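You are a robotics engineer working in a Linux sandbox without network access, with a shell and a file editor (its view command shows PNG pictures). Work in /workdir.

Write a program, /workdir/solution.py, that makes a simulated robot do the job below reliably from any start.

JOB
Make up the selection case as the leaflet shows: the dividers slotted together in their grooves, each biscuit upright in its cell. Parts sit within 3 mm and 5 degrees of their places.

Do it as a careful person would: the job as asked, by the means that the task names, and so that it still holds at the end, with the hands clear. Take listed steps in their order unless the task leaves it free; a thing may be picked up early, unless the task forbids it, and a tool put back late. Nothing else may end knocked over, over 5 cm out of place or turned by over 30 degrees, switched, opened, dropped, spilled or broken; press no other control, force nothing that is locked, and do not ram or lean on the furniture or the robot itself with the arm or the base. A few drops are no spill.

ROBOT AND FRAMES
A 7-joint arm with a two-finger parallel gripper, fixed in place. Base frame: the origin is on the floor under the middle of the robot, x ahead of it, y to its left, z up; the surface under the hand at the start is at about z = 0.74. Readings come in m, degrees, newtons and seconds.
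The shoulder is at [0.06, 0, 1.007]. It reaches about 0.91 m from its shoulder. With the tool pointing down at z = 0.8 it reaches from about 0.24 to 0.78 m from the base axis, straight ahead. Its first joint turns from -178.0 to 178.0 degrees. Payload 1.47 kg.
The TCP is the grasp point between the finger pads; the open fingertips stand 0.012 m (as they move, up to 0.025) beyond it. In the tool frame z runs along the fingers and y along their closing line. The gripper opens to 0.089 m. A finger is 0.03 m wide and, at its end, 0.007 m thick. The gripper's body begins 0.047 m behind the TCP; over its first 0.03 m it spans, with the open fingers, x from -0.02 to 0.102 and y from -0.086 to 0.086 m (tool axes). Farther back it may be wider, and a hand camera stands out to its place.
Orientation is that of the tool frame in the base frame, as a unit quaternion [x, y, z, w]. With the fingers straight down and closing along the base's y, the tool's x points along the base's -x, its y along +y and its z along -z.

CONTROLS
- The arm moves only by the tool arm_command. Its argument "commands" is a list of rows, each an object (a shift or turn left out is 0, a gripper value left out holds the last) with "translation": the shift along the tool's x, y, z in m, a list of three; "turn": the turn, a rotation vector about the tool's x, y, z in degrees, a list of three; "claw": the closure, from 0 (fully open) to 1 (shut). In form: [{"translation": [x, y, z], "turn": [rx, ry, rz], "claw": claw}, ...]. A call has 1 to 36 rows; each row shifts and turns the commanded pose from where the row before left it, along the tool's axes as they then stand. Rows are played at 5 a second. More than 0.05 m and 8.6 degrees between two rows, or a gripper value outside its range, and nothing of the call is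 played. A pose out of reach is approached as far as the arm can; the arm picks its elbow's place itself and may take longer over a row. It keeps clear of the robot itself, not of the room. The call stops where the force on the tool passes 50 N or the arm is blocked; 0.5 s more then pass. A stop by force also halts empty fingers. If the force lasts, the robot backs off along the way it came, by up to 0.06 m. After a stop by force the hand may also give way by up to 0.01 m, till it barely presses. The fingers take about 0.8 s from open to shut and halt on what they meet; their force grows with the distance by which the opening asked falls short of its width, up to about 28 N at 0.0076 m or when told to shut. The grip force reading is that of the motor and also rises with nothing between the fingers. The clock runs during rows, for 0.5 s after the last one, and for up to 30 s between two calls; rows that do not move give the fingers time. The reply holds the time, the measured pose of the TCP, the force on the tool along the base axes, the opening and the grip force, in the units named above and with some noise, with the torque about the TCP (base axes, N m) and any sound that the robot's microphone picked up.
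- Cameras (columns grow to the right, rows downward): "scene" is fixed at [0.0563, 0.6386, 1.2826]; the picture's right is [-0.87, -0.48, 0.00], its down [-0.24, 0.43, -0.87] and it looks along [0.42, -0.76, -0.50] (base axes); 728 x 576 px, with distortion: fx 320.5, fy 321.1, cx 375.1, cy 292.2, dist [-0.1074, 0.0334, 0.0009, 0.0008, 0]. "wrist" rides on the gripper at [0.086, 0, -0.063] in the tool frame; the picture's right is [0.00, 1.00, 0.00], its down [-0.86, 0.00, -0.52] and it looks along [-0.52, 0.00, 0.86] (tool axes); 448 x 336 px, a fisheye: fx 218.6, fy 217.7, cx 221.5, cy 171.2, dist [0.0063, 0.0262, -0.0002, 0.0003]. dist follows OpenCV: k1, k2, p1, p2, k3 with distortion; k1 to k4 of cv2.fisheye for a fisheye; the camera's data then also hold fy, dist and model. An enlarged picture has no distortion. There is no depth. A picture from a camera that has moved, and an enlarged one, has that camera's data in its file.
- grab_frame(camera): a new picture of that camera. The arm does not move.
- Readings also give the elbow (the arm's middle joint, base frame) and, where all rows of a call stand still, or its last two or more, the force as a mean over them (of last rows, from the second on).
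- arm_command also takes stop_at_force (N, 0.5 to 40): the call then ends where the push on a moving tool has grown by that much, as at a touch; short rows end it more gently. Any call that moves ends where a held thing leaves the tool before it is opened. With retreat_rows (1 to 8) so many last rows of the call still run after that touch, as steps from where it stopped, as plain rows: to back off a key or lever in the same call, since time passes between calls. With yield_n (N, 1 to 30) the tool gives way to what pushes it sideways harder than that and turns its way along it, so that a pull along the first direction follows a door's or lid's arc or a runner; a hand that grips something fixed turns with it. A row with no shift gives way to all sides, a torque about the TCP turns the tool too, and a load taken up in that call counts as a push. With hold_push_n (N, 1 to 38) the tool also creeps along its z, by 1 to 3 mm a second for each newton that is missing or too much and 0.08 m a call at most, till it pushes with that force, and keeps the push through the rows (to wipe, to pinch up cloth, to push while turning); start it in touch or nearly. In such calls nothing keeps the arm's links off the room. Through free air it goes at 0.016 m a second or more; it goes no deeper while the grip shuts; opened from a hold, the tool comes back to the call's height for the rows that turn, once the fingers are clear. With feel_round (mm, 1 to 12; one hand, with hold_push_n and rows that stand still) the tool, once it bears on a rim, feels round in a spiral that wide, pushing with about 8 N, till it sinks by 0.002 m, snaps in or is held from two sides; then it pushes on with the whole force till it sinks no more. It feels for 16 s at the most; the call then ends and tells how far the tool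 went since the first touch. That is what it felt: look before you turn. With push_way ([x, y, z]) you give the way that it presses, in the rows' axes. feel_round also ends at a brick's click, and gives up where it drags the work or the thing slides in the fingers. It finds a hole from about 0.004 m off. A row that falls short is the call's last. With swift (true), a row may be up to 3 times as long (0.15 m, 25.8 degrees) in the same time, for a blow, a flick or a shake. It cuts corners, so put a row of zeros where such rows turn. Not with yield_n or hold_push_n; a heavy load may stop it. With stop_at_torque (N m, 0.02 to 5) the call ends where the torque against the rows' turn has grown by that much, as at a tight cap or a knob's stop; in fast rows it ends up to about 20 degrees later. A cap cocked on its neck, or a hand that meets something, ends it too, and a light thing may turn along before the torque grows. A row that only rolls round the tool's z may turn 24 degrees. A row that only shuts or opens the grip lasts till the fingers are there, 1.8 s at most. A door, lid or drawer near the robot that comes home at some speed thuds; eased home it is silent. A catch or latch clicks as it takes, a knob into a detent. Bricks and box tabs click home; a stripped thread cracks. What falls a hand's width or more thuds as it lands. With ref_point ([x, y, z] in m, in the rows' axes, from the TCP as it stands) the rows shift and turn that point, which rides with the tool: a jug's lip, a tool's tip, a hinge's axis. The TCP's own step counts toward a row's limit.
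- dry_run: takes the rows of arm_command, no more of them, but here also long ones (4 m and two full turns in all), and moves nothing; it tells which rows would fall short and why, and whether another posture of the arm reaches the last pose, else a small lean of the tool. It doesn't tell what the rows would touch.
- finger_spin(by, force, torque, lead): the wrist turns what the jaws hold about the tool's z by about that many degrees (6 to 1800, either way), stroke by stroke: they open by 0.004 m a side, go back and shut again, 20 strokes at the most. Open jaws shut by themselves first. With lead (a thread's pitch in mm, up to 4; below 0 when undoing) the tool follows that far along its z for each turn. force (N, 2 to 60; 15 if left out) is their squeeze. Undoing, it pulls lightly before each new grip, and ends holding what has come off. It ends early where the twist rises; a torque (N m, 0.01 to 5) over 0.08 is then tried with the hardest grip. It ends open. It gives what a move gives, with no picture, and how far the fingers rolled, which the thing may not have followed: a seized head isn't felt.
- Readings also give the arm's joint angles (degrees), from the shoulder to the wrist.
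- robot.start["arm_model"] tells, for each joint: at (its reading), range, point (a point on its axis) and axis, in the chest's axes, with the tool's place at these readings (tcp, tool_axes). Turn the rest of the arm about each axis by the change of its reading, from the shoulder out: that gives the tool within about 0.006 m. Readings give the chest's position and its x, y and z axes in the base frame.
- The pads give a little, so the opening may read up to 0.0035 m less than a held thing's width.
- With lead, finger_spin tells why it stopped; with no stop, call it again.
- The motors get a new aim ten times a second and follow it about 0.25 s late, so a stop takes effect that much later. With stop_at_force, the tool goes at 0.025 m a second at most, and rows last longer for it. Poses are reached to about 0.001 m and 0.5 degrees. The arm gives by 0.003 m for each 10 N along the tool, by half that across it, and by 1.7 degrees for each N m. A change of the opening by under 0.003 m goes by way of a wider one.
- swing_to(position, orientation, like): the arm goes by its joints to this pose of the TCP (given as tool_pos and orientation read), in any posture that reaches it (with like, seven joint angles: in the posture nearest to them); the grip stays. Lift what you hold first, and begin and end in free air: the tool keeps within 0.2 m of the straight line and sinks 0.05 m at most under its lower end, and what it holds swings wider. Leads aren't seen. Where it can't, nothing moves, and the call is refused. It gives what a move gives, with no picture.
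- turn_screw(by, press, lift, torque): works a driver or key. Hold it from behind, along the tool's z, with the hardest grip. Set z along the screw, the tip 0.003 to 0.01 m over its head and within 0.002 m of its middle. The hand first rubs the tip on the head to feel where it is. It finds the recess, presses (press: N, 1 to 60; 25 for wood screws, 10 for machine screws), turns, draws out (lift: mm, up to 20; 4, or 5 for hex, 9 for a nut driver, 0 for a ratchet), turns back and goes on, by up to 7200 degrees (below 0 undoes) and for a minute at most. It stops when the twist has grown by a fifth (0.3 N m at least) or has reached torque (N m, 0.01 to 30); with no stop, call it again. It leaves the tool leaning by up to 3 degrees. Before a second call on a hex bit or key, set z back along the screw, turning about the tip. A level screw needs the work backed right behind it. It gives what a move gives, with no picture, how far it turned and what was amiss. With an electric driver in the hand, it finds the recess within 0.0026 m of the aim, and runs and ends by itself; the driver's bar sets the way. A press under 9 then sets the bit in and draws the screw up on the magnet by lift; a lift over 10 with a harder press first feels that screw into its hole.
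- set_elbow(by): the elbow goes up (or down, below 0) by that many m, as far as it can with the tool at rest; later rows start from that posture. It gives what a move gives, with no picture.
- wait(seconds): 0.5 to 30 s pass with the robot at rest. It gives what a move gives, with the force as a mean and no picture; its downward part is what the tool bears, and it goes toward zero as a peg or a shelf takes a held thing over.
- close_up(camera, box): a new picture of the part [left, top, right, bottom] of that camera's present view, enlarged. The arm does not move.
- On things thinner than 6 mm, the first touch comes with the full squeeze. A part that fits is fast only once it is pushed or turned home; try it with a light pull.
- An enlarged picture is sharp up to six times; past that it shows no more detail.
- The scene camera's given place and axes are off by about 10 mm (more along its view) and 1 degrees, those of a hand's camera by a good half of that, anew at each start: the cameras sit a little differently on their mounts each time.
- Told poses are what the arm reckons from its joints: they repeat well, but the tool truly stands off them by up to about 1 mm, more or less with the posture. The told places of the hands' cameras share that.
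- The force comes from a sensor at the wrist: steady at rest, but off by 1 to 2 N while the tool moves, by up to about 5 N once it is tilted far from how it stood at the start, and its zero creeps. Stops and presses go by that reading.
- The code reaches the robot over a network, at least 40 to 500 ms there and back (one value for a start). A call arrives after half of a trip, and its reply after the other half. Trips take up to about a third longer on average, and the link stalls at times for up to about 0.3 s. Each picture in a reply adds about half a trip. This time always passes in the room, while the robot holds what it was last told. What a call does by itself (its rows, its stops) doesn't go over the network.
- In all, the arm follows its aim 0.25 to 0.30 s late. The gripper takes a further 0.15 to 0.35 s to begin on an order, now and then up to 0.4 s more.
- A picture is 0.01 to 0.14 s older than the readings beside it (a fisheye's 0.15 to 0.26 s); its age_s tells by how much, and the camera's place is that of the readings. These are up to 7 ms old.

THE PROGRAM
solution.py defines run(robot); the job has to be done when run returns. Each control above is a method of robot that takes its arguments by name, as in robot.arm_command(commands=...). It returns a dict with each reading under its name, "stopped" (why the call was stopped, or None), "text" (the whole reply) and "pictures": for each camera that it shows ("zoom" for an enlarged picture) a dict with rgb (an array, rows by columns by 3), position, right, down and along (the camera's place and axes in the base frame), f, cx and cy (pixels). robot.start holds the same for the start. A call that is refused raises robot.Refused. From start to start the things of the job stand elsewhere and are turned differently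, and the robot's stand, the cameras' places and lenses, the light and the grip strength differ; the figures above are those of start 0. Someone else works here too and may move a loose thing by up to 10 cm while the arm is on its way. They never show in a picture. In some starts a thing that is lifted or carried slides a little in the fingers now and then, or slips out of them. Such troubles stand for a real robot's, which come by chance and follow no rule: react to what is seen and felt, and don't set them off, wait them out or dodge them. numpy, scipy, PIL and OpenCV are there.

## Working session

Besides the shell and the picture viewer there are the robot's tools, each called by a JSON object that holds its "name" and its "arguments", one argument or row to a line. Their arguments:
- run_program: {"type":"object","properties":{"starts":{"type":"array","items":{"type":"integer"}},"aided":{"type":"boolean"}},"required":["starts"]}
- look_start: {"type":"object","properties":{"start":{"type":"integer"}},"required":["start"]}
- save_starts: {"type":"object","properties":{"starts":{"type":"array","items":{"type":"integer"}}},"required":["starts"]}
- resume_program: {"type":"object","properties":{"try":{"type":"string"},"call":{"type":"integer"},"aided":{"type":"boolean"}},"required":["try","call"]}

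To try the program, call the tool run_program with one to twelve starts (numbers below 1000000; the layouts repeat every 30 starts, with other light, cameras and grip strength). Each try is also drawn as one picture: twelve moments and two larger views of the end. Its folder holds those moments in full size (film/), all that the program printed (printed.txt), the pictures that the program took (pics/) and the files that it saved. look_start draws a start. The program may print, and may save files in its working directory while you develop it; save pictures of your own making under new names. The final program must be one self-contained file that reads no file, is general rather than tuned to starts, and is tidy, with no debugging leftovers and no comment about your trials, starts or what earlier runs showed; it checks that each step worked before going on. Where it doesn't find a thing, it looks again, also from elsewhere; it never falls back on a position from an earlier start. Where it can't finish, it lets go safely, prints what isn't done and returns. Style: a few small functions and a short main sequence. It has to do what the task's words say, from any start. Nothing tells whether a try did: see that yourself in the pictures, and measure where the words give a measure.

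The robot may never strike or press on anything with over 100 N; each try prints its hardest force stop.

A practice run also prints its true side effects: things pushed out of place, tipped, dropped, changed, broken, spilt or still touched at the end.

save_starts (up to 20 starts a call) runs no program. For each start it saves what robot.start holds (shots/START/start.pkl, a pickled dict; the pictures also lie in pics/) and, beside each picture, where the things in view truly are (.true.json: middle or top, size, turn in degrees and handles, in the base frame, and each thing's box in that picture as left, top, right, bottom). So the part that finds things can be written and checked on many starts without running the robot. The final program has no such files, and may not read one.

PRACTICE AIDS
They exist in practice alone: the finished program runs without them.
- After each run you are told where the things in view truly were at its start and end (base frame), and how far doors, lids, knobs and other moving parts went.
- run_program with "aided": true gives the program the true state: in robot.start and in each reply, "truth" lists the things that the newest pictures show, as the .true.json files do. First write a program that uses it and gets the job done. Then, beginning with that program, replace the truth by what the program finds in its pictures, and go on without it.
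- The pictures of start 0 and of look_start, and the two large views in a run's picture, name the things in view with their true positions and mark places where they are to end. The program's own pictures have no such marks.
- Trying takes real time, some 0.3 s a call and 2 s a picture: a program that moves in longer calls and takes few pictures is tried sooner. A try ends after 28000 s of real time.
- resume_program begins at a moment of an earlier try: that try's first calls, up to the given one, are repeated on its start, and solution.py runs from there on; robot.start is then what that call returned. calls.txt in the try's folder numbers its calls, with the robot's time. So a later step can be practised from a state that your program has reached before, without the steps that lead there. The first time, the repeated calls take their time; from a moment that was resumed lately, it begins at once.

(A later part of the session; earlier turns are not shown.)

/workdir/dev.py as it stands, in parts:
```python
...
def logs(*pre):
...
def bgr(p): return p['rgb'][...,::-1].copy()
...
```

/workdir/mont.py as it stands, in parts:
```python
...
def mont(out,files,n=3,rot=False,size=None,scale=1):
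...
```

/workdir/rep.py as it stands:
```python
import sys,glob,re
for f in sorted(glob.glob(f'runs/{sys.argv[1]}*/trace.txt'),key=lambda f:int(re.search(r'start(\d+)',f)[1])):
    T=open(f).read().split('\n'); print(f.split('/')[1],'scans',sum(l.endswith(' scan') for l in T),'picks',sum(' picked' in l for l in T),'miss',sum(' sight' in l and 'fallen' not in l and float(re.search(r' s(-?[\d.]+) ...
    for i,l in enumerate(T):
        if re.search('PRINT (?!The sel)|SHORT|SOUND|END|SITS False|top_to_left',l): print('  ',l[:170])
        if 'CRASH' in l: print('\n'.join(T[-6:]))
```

{"name": "run_program", "arguments": {
  "starts": [31,34,43,45,47,48,49,60],
  "aided": true
}}

```text
start 31: the program ran to its end; ended at 616 s after 262 calls; force stops 0; side effects: none; picture: runs/015_start31/film.png
truly, at the start (base frame, m): selection case middle [0.594, 0.262, 0.755], turned -94.0 degrees; cream divider middle [0.533, 0.494, 0.76], turned -97.0 degrees; cream divider middle [0.572, 0.489, 0.76], turned -97.0 degrees; black divider middle [0.612, 0.484, 0.76], turned -97.0 degrees; black divider middle [0.652, 0.48, 0.76], turned -97.0 degrees; iced gem middle [0.428, 0.309, 0.754], turned 7.0 degrees; chocolate cup middle [0.356, 0.217, 0.754], turned -145.0 degrees; pistachio macaron middle [0.508, 0.075, 0.757], turned 169.0 degrees; jam drop middle [0.587, -0.146, 0.754], turned -158.0 degrees; lemon round middle [0.729, -0.124, 0.754], turned 49.0 degrees; jam drop middle [0.374, 0.059, 0.754], turned -135.0 degrees; pistachio macaron middle [0.764, -0.036, 0.754], turned 180.0 degrees; chocolate cup middle [0.434, -0.073, 0.754], turned -74.0 degrees; iced gem middle [0.607, 0.052, 0.757], turned 152.0 degrees; baking tray middle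 [0.593, -0.002, 0.744], turned -90.0 degrees
truly, at the end (base frame, m): selection case middle [0.594, 0.262, 0.755], turned -94.0 degrees; cream divider middle [0.564, 0.264, 0.758], turned -94.0 degrees; cream divider middle [0.586, 0.47, 0.759], turned -97.0 degrees; black divider middle [0.611, 0.485, 0.76], turned -97.0 degrees; black divider middle [0.65, 0.48, 0.76], turned -97.0 degrees; iced gem middle [0.428, 0.309, 0.754], turned 7.0 degrees; chocolate cup middle [0.356, 0.217, 0.754], turned -145.0 degrees; pistachio macaron middle [0.508, 0.075, 0.757], turned 169.0 degrees; jam drop middle [0.587, -0.146, 0.754], turned -158.0 degrees; lemon round middle [0.729, -0.124, 0.754], turned 49.0 degrees; jam drop middle [0.374, 0.059, 0.754], turned -135.0 degrees; pistachio macaron middle [0.764, -0.036, 0.754], turned 180.0 degrees; chocolate cup middle [0.434, -0.073, 0.754], turned -74.0 degrees; iced gem middle [0.607, 0.052, 0.757], turned 152.0 degrees; baking tray middle [0.593, -0.002, 0.744], turned -90.0 degrees
cream divider for place (0, -0.5): stopped in row 8: the held thing left the tool; the commanded pose is now the measured one
cream divider for place (0, -0.5): the fingers did not get hold of it
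cream divider for place (0, -0.5): the fingers did not get hold of it
cream divider for place (0, -0.5): the fingers did not get hold of it
cream divider for place (0, -0.5): the fingers did not get hold of it
cream divider for place (0, -0.5): the fingers did not get hold of it
cream divider for place (0, -0.5): the fingers did not get hold of it
cream divider for place (0, -0.5): the fingers did not get hold of it
cream divider for place (0, -0.5): the fingers did not get hold of it
cream divider for place (0, -0.5): the fingers did not get hold of it
cream divider for place (0, -0.5): the fingers did not get hold of it
cream divider for place (0, -0.5): the fingers did not get hold of it
Stopped: the biscuits cannot go in without the dividers
Not done: cream divider for place (0, -0.5), black divider for place (0.5, 0), black divider for place (-0.5, 0), lemon biscuit for place (0, 0), jam biscuit for place (-1, 0), jam biscuit for place (1, 0), chocolate biscuit for place (0, 1), chocolate biscuit for place (0, -1), pistachio biscuit for place (-1, 1), pistachio biscuit for place (1, -1), gem biscuit for place (1, 1), gem biscuit for place (-1, -1)

start 34: the program ran to its end; ended at 1126 s after 603 calls; force stops 0; side effects: none; picture: runs/015_start34/film.png
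truly, at the start (base frame, m): selection case middle [0.583, 0.085, 0.755], turned -89.0 degrees; cream divider middle [0.523, 0.304, 0.76], turned -60.0 degrees; cream divider middle [0.558, 0.324, 0.76], turned -60.0 degrees; black divider middle [0.593, 0.344, 0.76], turned -60.0 degrees; black divider middle [0.627, 0.364, 0.76], turned -60.0 degrees; iced gem middle [0.581, -0.158, 0.757], turned 78.0 degrees; chocolate cup middle [0.349, -0.233, 0.754], turned 18.0 degrees; pistachio macaron middle [0.649, -0.211, 0.757], turned 101.0 degrees; jam drop middle [0.57, -0.24, 0.757], turned 124.0 degrees; lemon round middle [0.764, -0.16, 0.754], turned 139.0 degrees; jam drop middle [0.383, 0.074, 0.754], turned 130.0 degrees; pistachio macaron middle [0.753, -0.279, 0.754], turned -117.0 degrees; chocolate cup middle [0.4, -0.012, 0.754], turned 108.0 degrees; iced gem middle [0.511, -0.17, 0.757], turned -15.0 degrees; divider rack middle [0.575, 0.334, 0.748], turned -60.0 degrees; fuse cap middle [0.528, 0.511, 0.751], turned 90.0 degrees
truly, at the end (base frame, m): selection case middle [0.584, 0.085, 0.755], turned -89.0 degrees; cream divider middle [0.615, 0.086, 0.758], turned -89.0 degrees; cream divider middle [0.552, 0.084, 0.758], turned -89.0 degrees; black divider middle [0.583, 0.116, 0.758], turned -179.0 degrees; black divider middle [0.599, 0.265, 0.758], turned -7.0 degrees; iced gem middle [0.581, -0.158, 0.757], turned 78.0 degrees; chocolate cup middle [0.349, -0.233, 0.754], turned 18.0 degrees; pistachio macaron middle [0.649, -0.211, 0.757], turned 101.0 degrees; jam drop middle [0.57, -0.24, 0.757], turned 124.0 degrees; lemon round middle [0.764, -0.16, 0.754], turned 139.0 degrees; jam drop middle [0.383, 0.074, 0.754], turned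 130.0 degrees; pistachio macaron middle [0.753, -0.279, 0.754], turned -117.0 degrees; chocolate cup middle [0.4, -0.012, 0.754], turned 108.0 degrees; iced gem middle [0.517, -0.171, 0.757], turned -15.0 degrees; baking tray middle [0.593, -0.152, 0.744], turned -90.0 degrees; selection leaflet middle [0.846, 0.111, 0.873], turned -89.0 degrees
cream divider for place (0, 0.5): the divider does not go into its grooves
black divider for place (0.5, 0): stopped in row 5: the held thing left the tool; the commanded pose is now the measured one
black divider for place (-0.5, 0): stopped in row 10: the held thing left the tool; the commanded pose is now the measured one
black divider for place (-0.5, 0): the fingers did not get hold of it
black divider for place (-0.5, 0): the fingers did not get hold of it
black divider for place (-0.5, 0): the fingers did not get hold of it
black divider for place (-0.5, 0): the fingers did not get hold of it
black divider for place (-0.5, 0): the fingers did not get hold of it
black divider for place (-0.5, 0): the fingers did not get hold of it
black divider for place (-0.5, 0): the fingers did not get hold of it
black divider for place (-0.5, 0): the fingers did not get hold of it
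black divider for place (-0.5, 0): the fingers did not get hold of it
black divider for place (-0.5, 0): the fingers did not get hold of it
black divider for place (-0.5, 0): the fingers did not get hold of it
Stopped: the biscuits cannot go in without the dividers
Not done: black divider for place (-0.5, 0), lemon biscuit for place (0, 0), jam biscuit for place (-1, 0), jam biscuit for place (1, 0), chocolate biscuit for place (0, 1), chocolate biscuit for place (0, -1), pistachio biscuit for place (-1, 1), pistachio biscuit for place (1, -1), gem biscuit for place (1, 1), gem biscuit for place (-1, -1)

start 43: the program ran to its end; ended at 529 s after 352 calls; force stops 0; side effects: none; picture: runs/015_start43/film.png
truly, at the start (base frame, m): selection case middle [0.646, 0.143, 0.755], turned -90.0 degrees; cream divider middle [0.563, 0.431, 0.76], turned -103.0 degrees; cream divider middle [0.602, 0.422, 0.76], turned -103.0 degrees; black divider middle [0.641, 0.412, 0.76], turned -103.0 degrees; black divider middle [0.68, 0.403, 0.76], turned -103.0 degrees; iced gem middle [0.879, -0.173, 0.754], turned -43.0 degrees; chocolate cup middle [0.468, 0.0, 0.754], turned -160.0 degrees; pistachio macaron middle [0.664, -0.234, 0.754], turned 3.0 degrees; jam drop middle [0.574, -0.241, 0.754], turned -6.0 degrees; lemon round middle [0.738, -0.085, 0.757], turned -63.0 degrees; jam drop middle [0.549, -0.04, 0.757], turned 20.0 degrees; pistachio macaron middle [0.721, -0.164, 0.757], turned -124.0 degrees; chocolate cup middle [0.449, -0.07, 0.754], turned 153.0 degrees; iced gem middle [0.654, -0.029, 0.757], turned 140.0 degrees; baking tray middle [0.643, -0.102, 0.744], turned -90.0 degrees
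truly, at the end (base frame, m): selection case middle [0.647, 0.143, 0.755], turned -90.0 degrees; cream divider middle [0.615, 0.143, 0.758], turned -90.0 degrees; cream divider middle [0.678, 0.143, 0.758], turned -90.0 degrees; black divider middle [0.647, 0.112, 0.758], turned -180.0 degrees; black divider middle [0.647, 0.173, 0.758], turned -180.0 degrees; iced gem middle [0.71, 0.082, 0.759], turned -41.0 degrees; chocolate cup middle [0.584, 0.142, 0.759], turned -160.0 degrees; pistachio macaron middle [0.709, 0.205, 0.759], turned 4.0 degrees; jam drop middle [0.647, 0.203, 0.759], turned -8.0 degrees; lemon round middle [0.647, 0.142, 0.759], turned 9.0 degrees; jam drop middle [0.647, 0.081, 0.759], turned 19.0 degrees; pistachio macaron middle [0.584, 0.08, 0.759], turned -123.0 degrees; chocolate cup middle [0.709, 0.142, 0.759], turned 153.0 degrees; iced gem middle [0.585, 0.204, 0.759], turned 141.0 degrees; baking tray middle [0.643, -0.102, 0.744], turned -90.0 degrees
The selection case is made up.

start 45: the program ran to its end; ended at 1305 s after 742 calls; force stops 0; side effects: none; picture: runs/015_start45/film.png
truly, at the start (base frame, m): selection case middle [0.582, 0.217, 0.755], turned -88.0 degrees; cream divider middle [0.507, 0.479, 0.76], turned -100.0 degrees; cream divider middle [0.546, 0.472, 0.76], turned -100.0 degrees; black divider middle [0.586, 0.465, 0.76], turned -100.0 degrees; black divider middle [0.625, 0.459, 0.76], turned -100.0 degrees; iced gem middle [0.672, 0.037, 0.757], turned 166.0 degrees; chocolate cup middle [0.575, -0.199, 0.754], turned -26.0 degrees; pistachio macaron middle [0.604, -0.047, 0.757], turned -154.0 degrees; jam drop middle [0.367, 0.069, 0.754], turned -100.0 degrees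; lemon round middle [0.668, -0.139, 0.757], turned 15.0 degrees; jam drop middle [0.439, -0.029, 0.754], turned -148.0 degrees; pistachio macaron middle [0.671, -0.053, 0.757], turned -173.0 degrees; chocolate cup middle [0.785, -0.083, 0.754], turned 176.0 degrees; iced gem middle [0.416, 0.166, 0.754], turned -52.0 degrees; baking tray middle [0.593, -0.052, 0.744], turned -90.0 degrees; selection leaflet middle [0.833, 0.2, 0.873], turned -89.0 degrees
truly, at the end (base frame, m): selection case middle [0.583, 0.219, 0.755], turned -87.0 degrees; cream divider middle [0.614, 0.221, 0.758], turned -88.0 degrees; cream divider middle [0.552, 0.219, 0.758], turned -87.0 degrees; black divider middle [0.586, 0.465, 0.76], turned -100.0 degrees; black divider middle [0.625, 0.459, 0.76], turned -100.0 degrees; iced gem middle [0.672, 0.037, 0.757], turned 166.0 degrees; chocolate cup middle [0.575, -0.199, 0.754], turned -26.0 degrees; pistachio macaron middle [0.604, -0.047, 0.757], turned -154.0 degrees; jam drop middle [0.367, 0.069, 0.754], turned -100.0 degrees; lemon round middle [0.668, -0.139, 0.757], turned 15.0 degrees; jam drop middle [0.439, -0.029, 0.754], turned -148.0 degrees; pistachio macaron middle [0.671, -0.053, 0.757], turned -173.0 degrees; chocolate cup middle [0.785, -0.083, 0.754], turned 176.0 degrees; iced gem middle [0.416, 0.166, 0.754], turned -52.0 degrees; baking tray middle [0.593, -0.052, 0.744], turned -90.0 degrees
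cream divider for place (0, 0.5): the divider does not go into its grooves
cream divider for place (0, 0.5): the divider does not go into its grooves
cream divider for place (0, 0.5): the divider does not go into its grooves
cream divider for place (0, 0.5): the divider does not go into its grooves
cream divider for place (0, -0.5): the divider does not go into its grooves
cream divider for place (0, -0.5): the divider does not go into its grooves
cream divider for place (0, -0.5): the divider does not go into its grooves
cream divider for place (0, -0.5): the divider does not go into its grooves
cream divider for place (0, -0.5): the divider does not go into its grooves
cream divider for place (0, -0.5): the divider does not go into its grooves
cream divider for place (0, -0.5): the divider does not go into its grooves
cream divider for place (0, -0.5): the divider does not go into its grooves
Stopped: the biscuits cannot go in without the dividers
Not done: cream divider for place (0, -0.5), black divider for place (0.5, 0), black divider for place (-0.5, 0), lemon biscuit for place (0, 0), jam biscuit for place (-1, 0), jam biscuit for place (1, 0), chocolate biscuit for place (0, 1), chocolate biscuit for place (0, -1), pistachio biscuit for place (-1, 1), pistachio biscuit for place (1, -1), gem biscuit for place (1, 1), gem biscuit for place (-1, -1)

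start 47: the program ran to its end; ended at 625 s after 349 calls; force stops 0; side effects: none; picture: runs/015_start47/film.png
truly, at the start (base frame, m): selection case middle [0.65, 0.115, 0.755], turned 5.0 degrees; cream divider middle [0.562, 0.327, 0.76], turned -68.0 degrees; cream divider middle [0.599, 0.342, 0.76], turned -68.0 degrees; black divider middle [0.636, 0.357, 0.76], turned -68.0 degrees; black divider middle [0.673, 0.373, 0.76], turned -68.0 degrees; iced gem middle [0.425, -0.232, 0.754], turned -102.0 degrees; chocolate cup middle [0.813, -0.148, 0.754], turned -141.0 degrees; pistachio macaron middle [0.469, 0.042, 0.754], turned 67.0 degrees; jam drop middle [0.499, -0.24, 0.757], turned 168.0 degrees; lemon round middle [0.638, -0.29, 0.754], turned -175.0 degrees; jam drop middle [0.656, -0.064, 0.757], turned 65.0 degrees; pistachio macaron middle [0.608, -0.221, 0.757], turned 0.0 degrees; chocolate cup middle [0.521, -0.101, 0.757], turned -130.0 degrees; iced gem middle [0.738, -0.194, 0.754], turned 107.0 degrees; divider rack middle [0.617, 0.35, 0.748], turned -68.0 degrees; fuse cap middle [0.528, 0.511, 0.751], turned 90.0 degrees
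truly, at the end (base frame, m): selection case middle [0.65, 0.115, 0.755], turned 5.0 degrees; cream divider middle [0.647, 0.146, 0.758], turned 5.0 degrees; cream divider middle [0.652, 0.084, 0.758], turned 5.0 degrees; black divider middle [0.681, 0.118, 0.758], turned -85.0 degrees; black divider middle [0.619, 0.112, 0.758], turned -85.0 degrees; iced gem middle [0.593, 0.048, 0.759], turned -97.0 degrees; chocolate cup middle [0.644, 0.177, 0.759], turned -76.0 degrees; pistachio macaron middle [0.718, 0.059, 0.759], turned 72.0 degrees; jam drop middle [0.712, 0.121, 0.759], turned 173.0 degrees; lemon round middle [0.65, 0.115, 0.759], turned -169.0 degrees; jam drop middle [0.588, 0.11, 0.759], turned 66.0 degrees; pistachio macaron middle [0.583, 0.171, 0.759], turned 4.0 degrees; chocolate cup middle [0.654, 0.053, 0.759], turned -123.0 degrees; iced gem middle [0.707, 0.182, 0.759], turned 111.0 degrees; baking tray middle [0.593, -0.152, 0.744], turned -90.0 degrees
jam biscuit for place (-1, 0): the fingers did not get hold of it
The selection case is made up.

start 48: the program ran to its end; ended at 538 s after 330 calls; force stops 0; side effects: none; picture: runs/015_start48/film.png
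truly, at the start (base frame, m): selection case middle [0.732, 0.205, 0.755], turned -2.0 degrees; cream divider middle [0.504, 0.419, 0.76], turned -61.0 degrees; cream divider middle [0.539, 0.438, 0.76], turned -61.0 degrees; black divider middle [0.574, 0.458, 0.76], turned -61.0 degrees; black divider middle [0.609, 0.477, 0.76], turned -61.0 degrees; iced gem middle [0.67, -0.129, 0.757], turned 1.0 degrees; chocolate cup middle [0.687, 0.013, 0.757], turned -65.0 degrees; pistachio macaron middle [0.463, -0.1, 0.754], turned 55.0 degrees; jam drop middle [0.487, -0.185, 0.754], turned -81.0 degrees; lemon round middle [0.732, -0.055, 0.757], turned 64.0 degrees; jam drop middle [0.667, -0.187, 0.754], turned 81.0 degrees; pistachio macaron middle [0.451, 0.059, 0.754], turned 164.0 degrees; chocolate cup middle [0.466, 0.187, 0.754], turned -15.0 degrees; iced gem middle [0.766, 0.018, 0.757], turned 26.0 degrees; baking tray middle [0.693, -0.052, 0.744], turned -90.0 degrees
truly, at the end (base frame, m): selection case middle [0.733, 0.205, 0.755], turned -2.0 degrees; cream divider middle [0.734, 0.236, 0.758], turned -2.0 degrees; cream divider middle [0.732, 0.173, 0.758], turned -2.0 degrees; black divider middle [0.702, 0.206, 0.758], turned -92.0 degrees; black divider middle [0.764, 0.204, 0.758], turned -92.0 degrees; iced gem middle [0.668, 0.145, 0.759], turned -1.0 degrees; chocolate cup middle [0.735, 0.267, 0.759], turned 23.0 degrees; pistachio macaron middle [0.793, 0.142, 0.759], turned 143.0 degrees; jam drop middle [0.796, 0.205, 0.759], turned -172.0 degrees; lemon round middle [0.733, 0.205, 0.759], turned 61.0 degrees; jam drop middle [0.671, 0.207, 0.759], turned 79.0 degrees; pistachio macaron middle [0.673, 0.268, 0.759], turned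 164.0 degrees; chocolate cup middle [0.731, 0.142, 0.759], turned -15.0 degrees; iced gem middle [0.798, 0.266, 0.759], turned 115.0 degrees; baking tray middle [0.693, -0.052, 0.744], turned -90.0 degrees
The selection case is made up.

start 49: the program ran to its end; ended at 562 s after 370 calls; force stops 0; side effects: none; picture: runs/015_start49/film.png
truly, at the start (base frame, m): selection case middle [0.656, 0.182, 0.755], turned -91.0 degrees; cream divider middle [0.478, 0.394, 0.76], turned -75.0 degrees; cream divider middle [0.516, 0.405, 0.76], turned -75.0 degrees; black divider middle [0.555, 0.415, 0.76], turned -75.0 degrees; black divider middle [0.593, 0.426, 0.76], turned -75.0 degrees; iced gem middle [0.716, -0.052, 0.757], turned 90.0 degrees; chocolate cup middle [0.394, 0.038, 0.754], turned -122.0 degrees; pistachio macaron middle [0.645, -0.075, 0.757], turned 178.0 degrees; jam drop middle [0.445, -0.137, 0.754], turned 105.0 degrees; lemon round middle [0.916, -0.049, 0.754], turned 177.0 degrees; jam drop middle [0.503, 0.183, 0.754], turned -17.0 degrees; pistachio macaron middle [0.822, -0.132, 0.754], turned -28.0 degrees; chocolate cup middle [0.707, 0.035, 0.757], turned -124.0 degrees; iced gem middle [0.599, 0.013, 0.757], turned -10.0 degrees; divider rack middle [0.535, 0.41, 0.748], turned -75.0 degrees; baking tray middle [0.643, -0.052, 0.744], turned -90.0 degrees
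truly, at the end (base frame, m): selection case middle [0.656, 0.182, 0.755], turned -91.0 degrees; cream divider middle [0.687, 0.182, 0.758], turned -91.0 degrees; cream divider middle [0.625, 0.183, 0.758], turned -91.0 degrees; black divider middle [0.657, 0.213, 0.758], turned -1.0 degrees; black divider middle [0.656, 0.151, 0.758], turned -1.0 degrees; iced gem middle [0.717, 0.12, 0.759], turned 89.0 degrees; chocolate cup middle [0.719, 0.181, 0.759], turned -124.0 degrees; pistachio macaron middle [0.593, 0.121, 0.759], turned 177.0 degrees; jam drop middle [0.655, 0.119, 0.759], turned 105.0 degrees; lemon round middle [0.655, 0.182, 0.759], turned -113.0 degrees; jam drop middle [0.657, 0.243, 0.759], turned -17.0 degrees; pistachio macaron middle [0.719, 0.244, 0.759], turned 39.0 degrees; chocolate cup middle [0.594, 0.183, 0.759], turned -124.0 degrees; iced gem middle [0.595, 0.245, 0.759], turned -12.0 degrees; baking tray middle [0.643, -0.052, 0.744], turned -90.0 degrees
The selection case is made up.

start 60: the program ran to its end; ended at 624 s after 409 calls; force stops 0; side effects: none; picture: runs/015_start60/film.png
truly, at the start (base frame, m): selection case middle [0.597, 0.047, 0.755], turned -98.0 degrees; cream divider middle [0.568, 0.287, 0.76], turned -66.0 degrees; cream divider middle [0.605, 0.303, 0.76], turned -66.0 degrees; black divider middle [0.641, 0.319, 0.76], turned -66.0 degrees; black divider middle [0.678, 0.335, 0.76], turned -66.0 degrees; iced gem middle [0.652, -0.277, 0.757], turned 69.0 degrees; chocolate cup middle [0.36, 0.091, 0.754], turned -144.0 degrees; pistachio macaron middle [0.786, -0.192, 0.754], turned 39.0 degrees; jam drop middle [0.329, -0.243, 0.754], turned 66.0 degrees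; lemon round middle [0.82, -0.29, 0.754], turned -80.0 degrees; jam drop middle [0.529, -0.131, 0.757], turned -56.0 degrees; pistachio macaron middle [0.687, -0.13, 0.757], turned -33.0 degrees; chocolate cup middle [0.402, -0.166, 0.754], turned 4.0 degrees; iced gem middle [0.412, -0.012, 0.754], turned 157.0 degrees; fuse cap middle [0.528, 0.461, 0.751], turned 90.0 degrees; palm grip middle [0.468, 0.521, 0.753], turned 90.0 degrees
truly, at the end (base frame, m): selection case middle [0.597, 0.047, 0.755], turned -98.0 degrees; cream divider middle [0.628, 0.042, 0.758], turned -98.0 degrees; cream divider middle [0.566, 0.051, 0.758], turned -98.0 degrees; black divider middle [0.592, 0.016, 0.758], turned -8.0 degrees; black divider middle [0.601, 0.077, 0.758], turned 172.0 degrees; iced gem middle [0.544, 0.117, 0.759], turned 62.0 degrees; chocolate cup middle [0.659, 0.036, 0.759], turned -152.0 degrees; pistachio macaron middle [0.667, 0.099, 0.759], turned -10.0 degrees; jam drop middle [0.589, -0.014, 0.759], turned 58.0 degrees; lemon round middle [0.597, 0.047, 0.759], turned -134.0 degrees; jam drop middle [0.606, 0.107, 0.759], turned -64.0 degrees; pistachio macaron middle [0.527, -0.007, 0.759], turned -42.0 degrees; chocolate cup middle [0.534, 0.056, 0.759], turned 2.0 degrees; iced gem middle [0.65, -0.024, 0.759], turned 149.0 degrees; baking tray middle [0.593, -0.202, 0.744], turned -90.0 degrees
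black divider for place (0.5, 0): stopped in row 1: the held thing left the tool; the commanded pose is now the measured one
chocolate biscuit for place (0, -1): stopped in row 10: the held thing left the tool; the commanded pose is now the measured one
gem biscuit for place (1, 1): stopped in row 7: the held thing left the tool; the commanded pose is now the measured one
The selection case is made up.
```

```bash
cd /workdir && python3 rep.py 015 | grep "END\|start" | cut -c1-120; for s in 31 34 45; do echo == $s; grep " tri \|PRINT\|STOP" runs/015_start$s/trace.txt | cut -c1-130 | head -14; done
```

```text
015_start31 scans 14 picks 2 miss 12
    615.1 END [  0.9  61.1 192.7 254.7 409.  257.8 347.1 183.  302.7 131.  288.  110.3 150.6] tilt 0.0 cpu 176
015_start34 scans 20 picks 5 miss 26
   1125.5 END [  1.1   0.5   0.5  62.  304.1 208.5 212.9 155.3 264.9 264.8 359.1 309.8 193.7] tilt 0.0 cpu 220
015_start43 scans 1 picks 14 miss 0
    528.5 END [1.  0.  1.  0.  1.  0.  2.  1.4 1.  1.4 0.  1.  1.4] tilt 0.0 cpu 18
015_start45 scans 12 picks 17 miss 0
   1304.8 END [  1.6   0.4 213.6 274.  368.  236.4 300.3 398.7 335.9 216.1 333.3 151.3 125.6] tilt 0.0 cpu 154
015_start47 scans 2 picks 13 miss 0
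    624.5 END [0.3 0.7 0.3 0.3 0.  0.5 0.6 0.6 1.4 0.4 0.9 0.7 0.7] tilt 0.0 cpu 25
015_start48 scans 1 picks 13 miss 0
    537.7 END [0.1 1.  0.1 0.1 0.  0.2 2.4 0.2 1.1 1.1 1.1 1.5 0.9] tilt 0.0 cpu 17
015_start49 scans 1 picks 15 miss 0
    561.5 END [0.5 0.5 0.5 0.5 1.  1.  1.  0.1 1.  0.1 1.1 0.1 1.1] tilt 0.0 cpu 18
015_start60 scans 4 picks 17 miss 0
    624.2 END [0.4 0.7 0.8 0.7 0.  0.7 1.4 1.6 2.4 1.2 0.8 0.2 1. ] tilt 0.0 cpu 37
== 31
  46.5   tri 7 cream [ 0.5734  0.4886  0.748  83.3   ] s0.00 err [ 1.4 -0.4  0. ] dyaw 0.3 tilt 0
  80.0   tri 13 cream [ 0.5725  0.4895  0.748  83.3   ] s0.00 err [0.5 0.5 0. ] dyaw 0.3 tilt 0
  83.8   tri 15 cream [ 0.5325  0.4933  0.7489 83.4   ] s0.29 err [-0.5 -0.7  0.9] dyaw 0.4 tilt 0
 115.9   tri 19 cream [ 0.5626  0.2469  0.7468 86.35  ] s0.42 err [ -1.4 -17.1   0.8] dyaw 0.4 tilt 0
 148.3   tri 26 cream [ 0.571   0.4885  0.7493 83.2   ] s0.20 err [-1.  -0.5  1.3] dyaw 0.2 tilt 0
 160.3 STOP stopped in row 8: the held thing left the tool; the commanded pose is now the me [0.5922, 0.3362, 0.8304] 0.0
 162.1 PRINT cream divider for place (0, -0.5): stopped in row 8: the held thing left the tool; the commanded pose is now the meas
 195.5   tri 32 fallen cream [ 0.5863  0.4702  0.759  83.6   ] s0.18 err [0.3 0.2 2. ] dyaw 0.6 tilt 90
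 204.5 PRINT cream divider for place (0, -0.5): the fingers did not get hold of it
 236.1   tri 38 fallen cream [ 0.5865  0.4708  0.7588 83.35  ] s0.24 err [0.5 0.8 1.8] dyaw 0.4 tilt 90
 245.0 PRINT cream divider for place (0, -0.5): the fingers did not get hold of it
 277.2   tri 44 fallen cream [ 0.5865  0.4703  0.7586 83.4   ] s0.21 err [0.5 0.3 1.6] dyaw 0.4 tilt 90
 285.9 PRINT cream divider for place (0, -0.5): the fingers did not get hold of it
 317.7   tri 50 fallen cream [ 0.5864  0.4706  0.7587 83.45  ] s0.27 err [0.4 0.6 1.7] dyaw 0.4 tilt 90
== 34
  38.2   tri 7 cream [  0.5583   0.3244   0.7468 -60.1   ] s0.39 err [ 0.3  0.4 -1.2] dyaw -0.1 tilt 0
  65.7   tri 11 cream [ 0.5517  0.1065  0.7462 91.45  ] s0.46 err [-0.3 21.5  0.2] dyaw 0.4 tilt 0
 117.2 PRINT cream divider for place (0, 0.5): the divider does not go into its grooves
 155.8   tri 19 cream [  0.5525   0.0851   0.7462 -88.6   ] s0.32 err [-0.5  1.1  0.2] dyaw 0.4 tilt 0
 160.4   tri 21 cream [  0.5224   0.3046   0.7493 -60.35  ] s0.31 err [-0.6 -0.4  1.3] dyaw -0.3 tilt 0
 188.5   tri 25 cream [ 0.6142  0.0868  0.7463 91.25  ] s0.36 err [-0.8 -0.2  0.3] dyaw 0.2 tilt 0
 193.3   tri 27 black [  0.5908   0.3452   0.7497 -60.    ] s0.46 err [-1.2  1.2  1.7] dyaw 0.0 tilt 0
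 203.9 STOP stopped in row 5: the held thing left the tool; the commanded pose is now the me [0.5912, 0.3453, 0.8068] 0.0
 205.6 PRINT black divider for place (0.5, 0): stopped in row 5: the held thing left the tool; the commanded pose is now the measu
 234.8   tri 33 black [  0.5901   0.3447   0.7497 -59.5   ] s0.44 err [-0.9  0.7  1.7] dyaw 0.5 tilt 0
 264.6   tri 37 black [  0.5834   0.117    0.7453 181.5   ] s0.43 err [ 1.4  1.  -0.7] dyaw 0.5 tilt 0
 269.9   tri 39 black [  0.6262   0.3638   0.7482 -59.9   ] s0.40 err [ 0.2 -0.2  0.2] dyaw 0.1 tilt 0
 282.8 STOP stopped in row 10: the held thing left the tool; the commanded pose is now the m [0.5487, 0.135, 0.8353] 0.0
 284.4 PRINT black divider for place (-0.5, 0): stopped in row 10: the held thing left the tool; the commanded pose is now the mea
== 45
  40.8   tri 7 cream [ 0.5468  0.4727  0.7483 80.35  ] s0.32 err [0.8 0.7 0.3] dyaw 0.4 tilt 0
  70.6   tri 11 cream [ 0.5518  0.1935  0.7467 92.2   ] s0.38 err [  0.8 -21.5   0.7] dyaw 0.2 tilt 0
 122.5 PRINT cream divider for place (0, 0.5): the divider does not go into its grooves
 160.9   tri 19 cream [  0.5517   0.1925   0.7469 -87.65  ] s0.42 err [  0.7 -23.5   0.9] dyaw 0.3 tilt 0
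 213.7 PRINT cream divider for place (0, 0.5): the divider does not go into its grooves
 252.2   tri 27 cream [  0.5516   0.1913   0.7465 -87.9   ] s0.30 err [  0.6 -24.7   0.5] dyaw 0.1 tilt 0
 303.7 PRINT cream divider for place (0, 0.5): the divider does not go into its grooves
 342.3   tri 35 cream [  0.5515   0.1911   0.7453 -87.9   ] s0.44 err [  1.5 -24.9  -0.7] dyaw 0.1 tilt 0
 396.9 PRINT cream divider for place (0, 0.5): the divider does not go into its grooves
 435.8   tri 43 cream [  0.551    0.2059   0.7459 -87.85  ] s0.48 err [  1.  -11.1  -0.1] dyaw 0.2 tilt 0
 440.9   tri 45 cream [ 0.5074  0.48    0.7479 80.35  ] s0.32 err [ 0.4  1.  -0.1] dyaw 0.4 tilt 0
 472.0   tri 49 cream [ 0.6133  0.1924  0.7468 92.    ] s0.31 err [  0.3 -24.6   0.8] dyaw 0.0 tilt 0
 526.4 PRINT cream divider for place (0, -0.5): the divider does not go into its grooves
 564.4   tri 57 cream [  0.6139   0.1919   0.7463 -87.85  ] s0.41 err [  0.9 -26.1   0.3] dyaw 0.1 tilt 0
```

```bash
cd /workdir && awk '$1>282 && $1<420' runs/015_start34/trace.txt | grep -v "scan case" | cut -c1-200 | head -30; awk '$1>195 && $1<205' runs/015_start31/trace.txt | cut -c1-160; python3 - <<'E'
from dev import *
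D=logs('015_start31','015_start34','015_start45')
A,B,C=D.values()
mont('pics/a.png',[bgr(p) for p in (A[6],A[7],A[31],A[32],B[44],B[45],C[10],C[11])],4)
E
```

```text
 282.8 STOP stopped in row 10: the held thing left the tool; the commanded pose is now the m [0.5487, 0.135, 0.8353] 0.0
 284.4 PRINT black divider for place (-0.5, 0): stopped in row 10: the held thing left the tool; the commanded pose is now the measured one
 284.4 scan
 296.8 loose bla(0.49,-0.14)0.37 bla(0.51,-0.34)0.34 bla(0.73,0.23)0.31 bla(0.74,-0.34)0.29 falen (0.59,0.27)0.63 falen (0.60,-0.03)0.33 falen (0.58,0.01)0.27 falen (0.73,0.22)0.25 lem(0.76,-0.16)0.59
 313.1   sight 44 black [ 0.5981  0.2748  0.748  -7.8   ] s0.12 err [-0.9  9.8  8. ] dyaw -0.8 tilt 101
 313.1   sight 44 fallen black [ 0.5975  0.2653  0.77   -7.85  ] s0.19 err [-1.5  0.3 30. ] dyaw -0.8 tilt 101
 314.9   tri 45 fallen black [ 0.5808  0.2674  0.7549 -7.25  ] s0.11 err [-18.2   2.4  14.9] dyaw -0.2 tilt 101
 319.9   sight 46 black [ 0.4825 -0.1614  0.748  90.2   ] s0.16 err [ -99.5 -277.4    2. ] dyaw 89.2 tilt 0
 319.9   sight 46 fallen black [ 0.4689 -0.1584  0.748  90.2   ] s0.03 err [-113.1 -274.4    2. ] dyaw 89.2 tilt 0
 323.9   sight 47 black [ 0.5232 -0.3538  0.748  -0.1   ] s0.20 err [ -58.8 -469.8    2. ] dyaw -1.1 tilt 0
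 323.9   sight 47 fallen black [ 0.51  -0.34   0.748  0.   ] s0.00 err [ -72. -456.    2.] dyaw -1.0 tilt 0
 325.6   tri 48 black [ 0.5284 -0.3547  0.74   -0.15  ] s0.15 err [ -53.6 -470.7   -6. ] dyaw -1.1 tilt 0
 329.9   sight 49 black [ 0.6036 -0.0391  0.748   0.1   ] s0.30 err [  21.6 -155.1    2. ] dyaw -0.9 tilt 0
 329.9   sight 49 fallen black [ 0.5989 -0.0267  0.748   0.15  ] s0.10 err [  16.9 -142.7    2. ] dyaw -0.9 tilt 0
 331.7   tri 50 black [ 0.607  -0.0397  0.74    0.1   ] s0.13 err [  25.  -155.7   -6. ] dyaw -0.9 tilt 0
 331.7 scan
 343.7 loose bla(0.48,-0.15)0.40 bla(0.60,0.27)0.23 bla(0.73,0.07)0.22 bla(0.96,-0.17)0.22 falen (0.59,0.27)0.59 falen (0.58,-0.04)0.37 falen (0.58,0.20)0.29 falen (0.88,-0.33)0.23 lem(0.76,-0.16)0.58
 358.2   sight 55 black [ 0.5981  0.2752  0.748  -7.25  ] s0.17 err [-0.9 10.2  8. ] dyaw -0.2 tilt 101
 358.2   sight 55 fallen black [ 0.5981  0.2652  0.748  -6.85  ] s0.19 err [-0.9  0.2  8. ] dyaw 0.2 tilt 101
 360.0   tri 56 fallen black [ 0.5981  0.2646  0.74   -6.7   ] s0.04 err [-0.9 -0.4  0. ] dyaw 0.3 tilt 101
 365.2   sight 57 black [ 0.4791 -0.1638  0.748  89.95  ] s0.18 err [-102.9 -279.8    2. ] dyaw 88.9 tilt 0
 365.2   sight 57 fallen black [ 0.4691 -0.1566  0.748  89.75  ] s0.05 err [-112.9 -272.6    2. ] dyaw 88.8 tilt 0
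 367.0   tri 58 black [ 0.4787 -0.1567  0.74   89.9   ] s0.15 err [-103.3 -272.7   -6. ] dyaw 88.9 tilt 0
 372.4   sight 59 black [ 0.5967 -0.0174  0.748   1.3   ] s0.25 err [  14.7 -133.4    2. ] dyaw 0.3 tilt 0
 372.4   sight 59 fallen black [ 0.5887 -0.0266  0.755   0.25  ] s0.08 err [   6.7 -142.6    9. ] dyaw -0.8 tilt 0
 374.4   tri 60 black [ 0.5947 -0.018   0.7617  1.35  ] s0.23 err [  12.7 -134.    15.7] dyaw 0.4 tilt 0
 383.4    lower [-0.1  0.6 -0.6] [0.0, 0.0, -0.5]
 388.2 PRINT black divider for place (-0.5, 0): the fingers did not get hold of it
 388.2 scan
 400.0 loose bla(0.49,-0.15)0.38 bla(0.73,0.23)0.31 bla(0.69,-0.34)0.29 bla(0.60,0.26)0.28 falen (0.59,0.27)0.63 falen (0.59,-0.03)0.34 falen (0.58,0.01)0.28 falen (0.88,-0.34)0.26 lem(0.76,-0.16)0.60
 195.5   tri 32 fallen cream [ 0.5863  0.4702  0.759  83.6   ] s0.18 err [0.3 0.2 2. ] dyaw 0.6 tilt 90
 195.5   top_to_left [  0.5863   0.4702   0.759  263.6   ]
 202.5    lower [ 0.9 -0.7 13.7] [0.0, -0.3, -0.4]
 204.5 PRINT cream divider for place (0, -0.5): the fingers did not get hold of it
 204.5 scan
```

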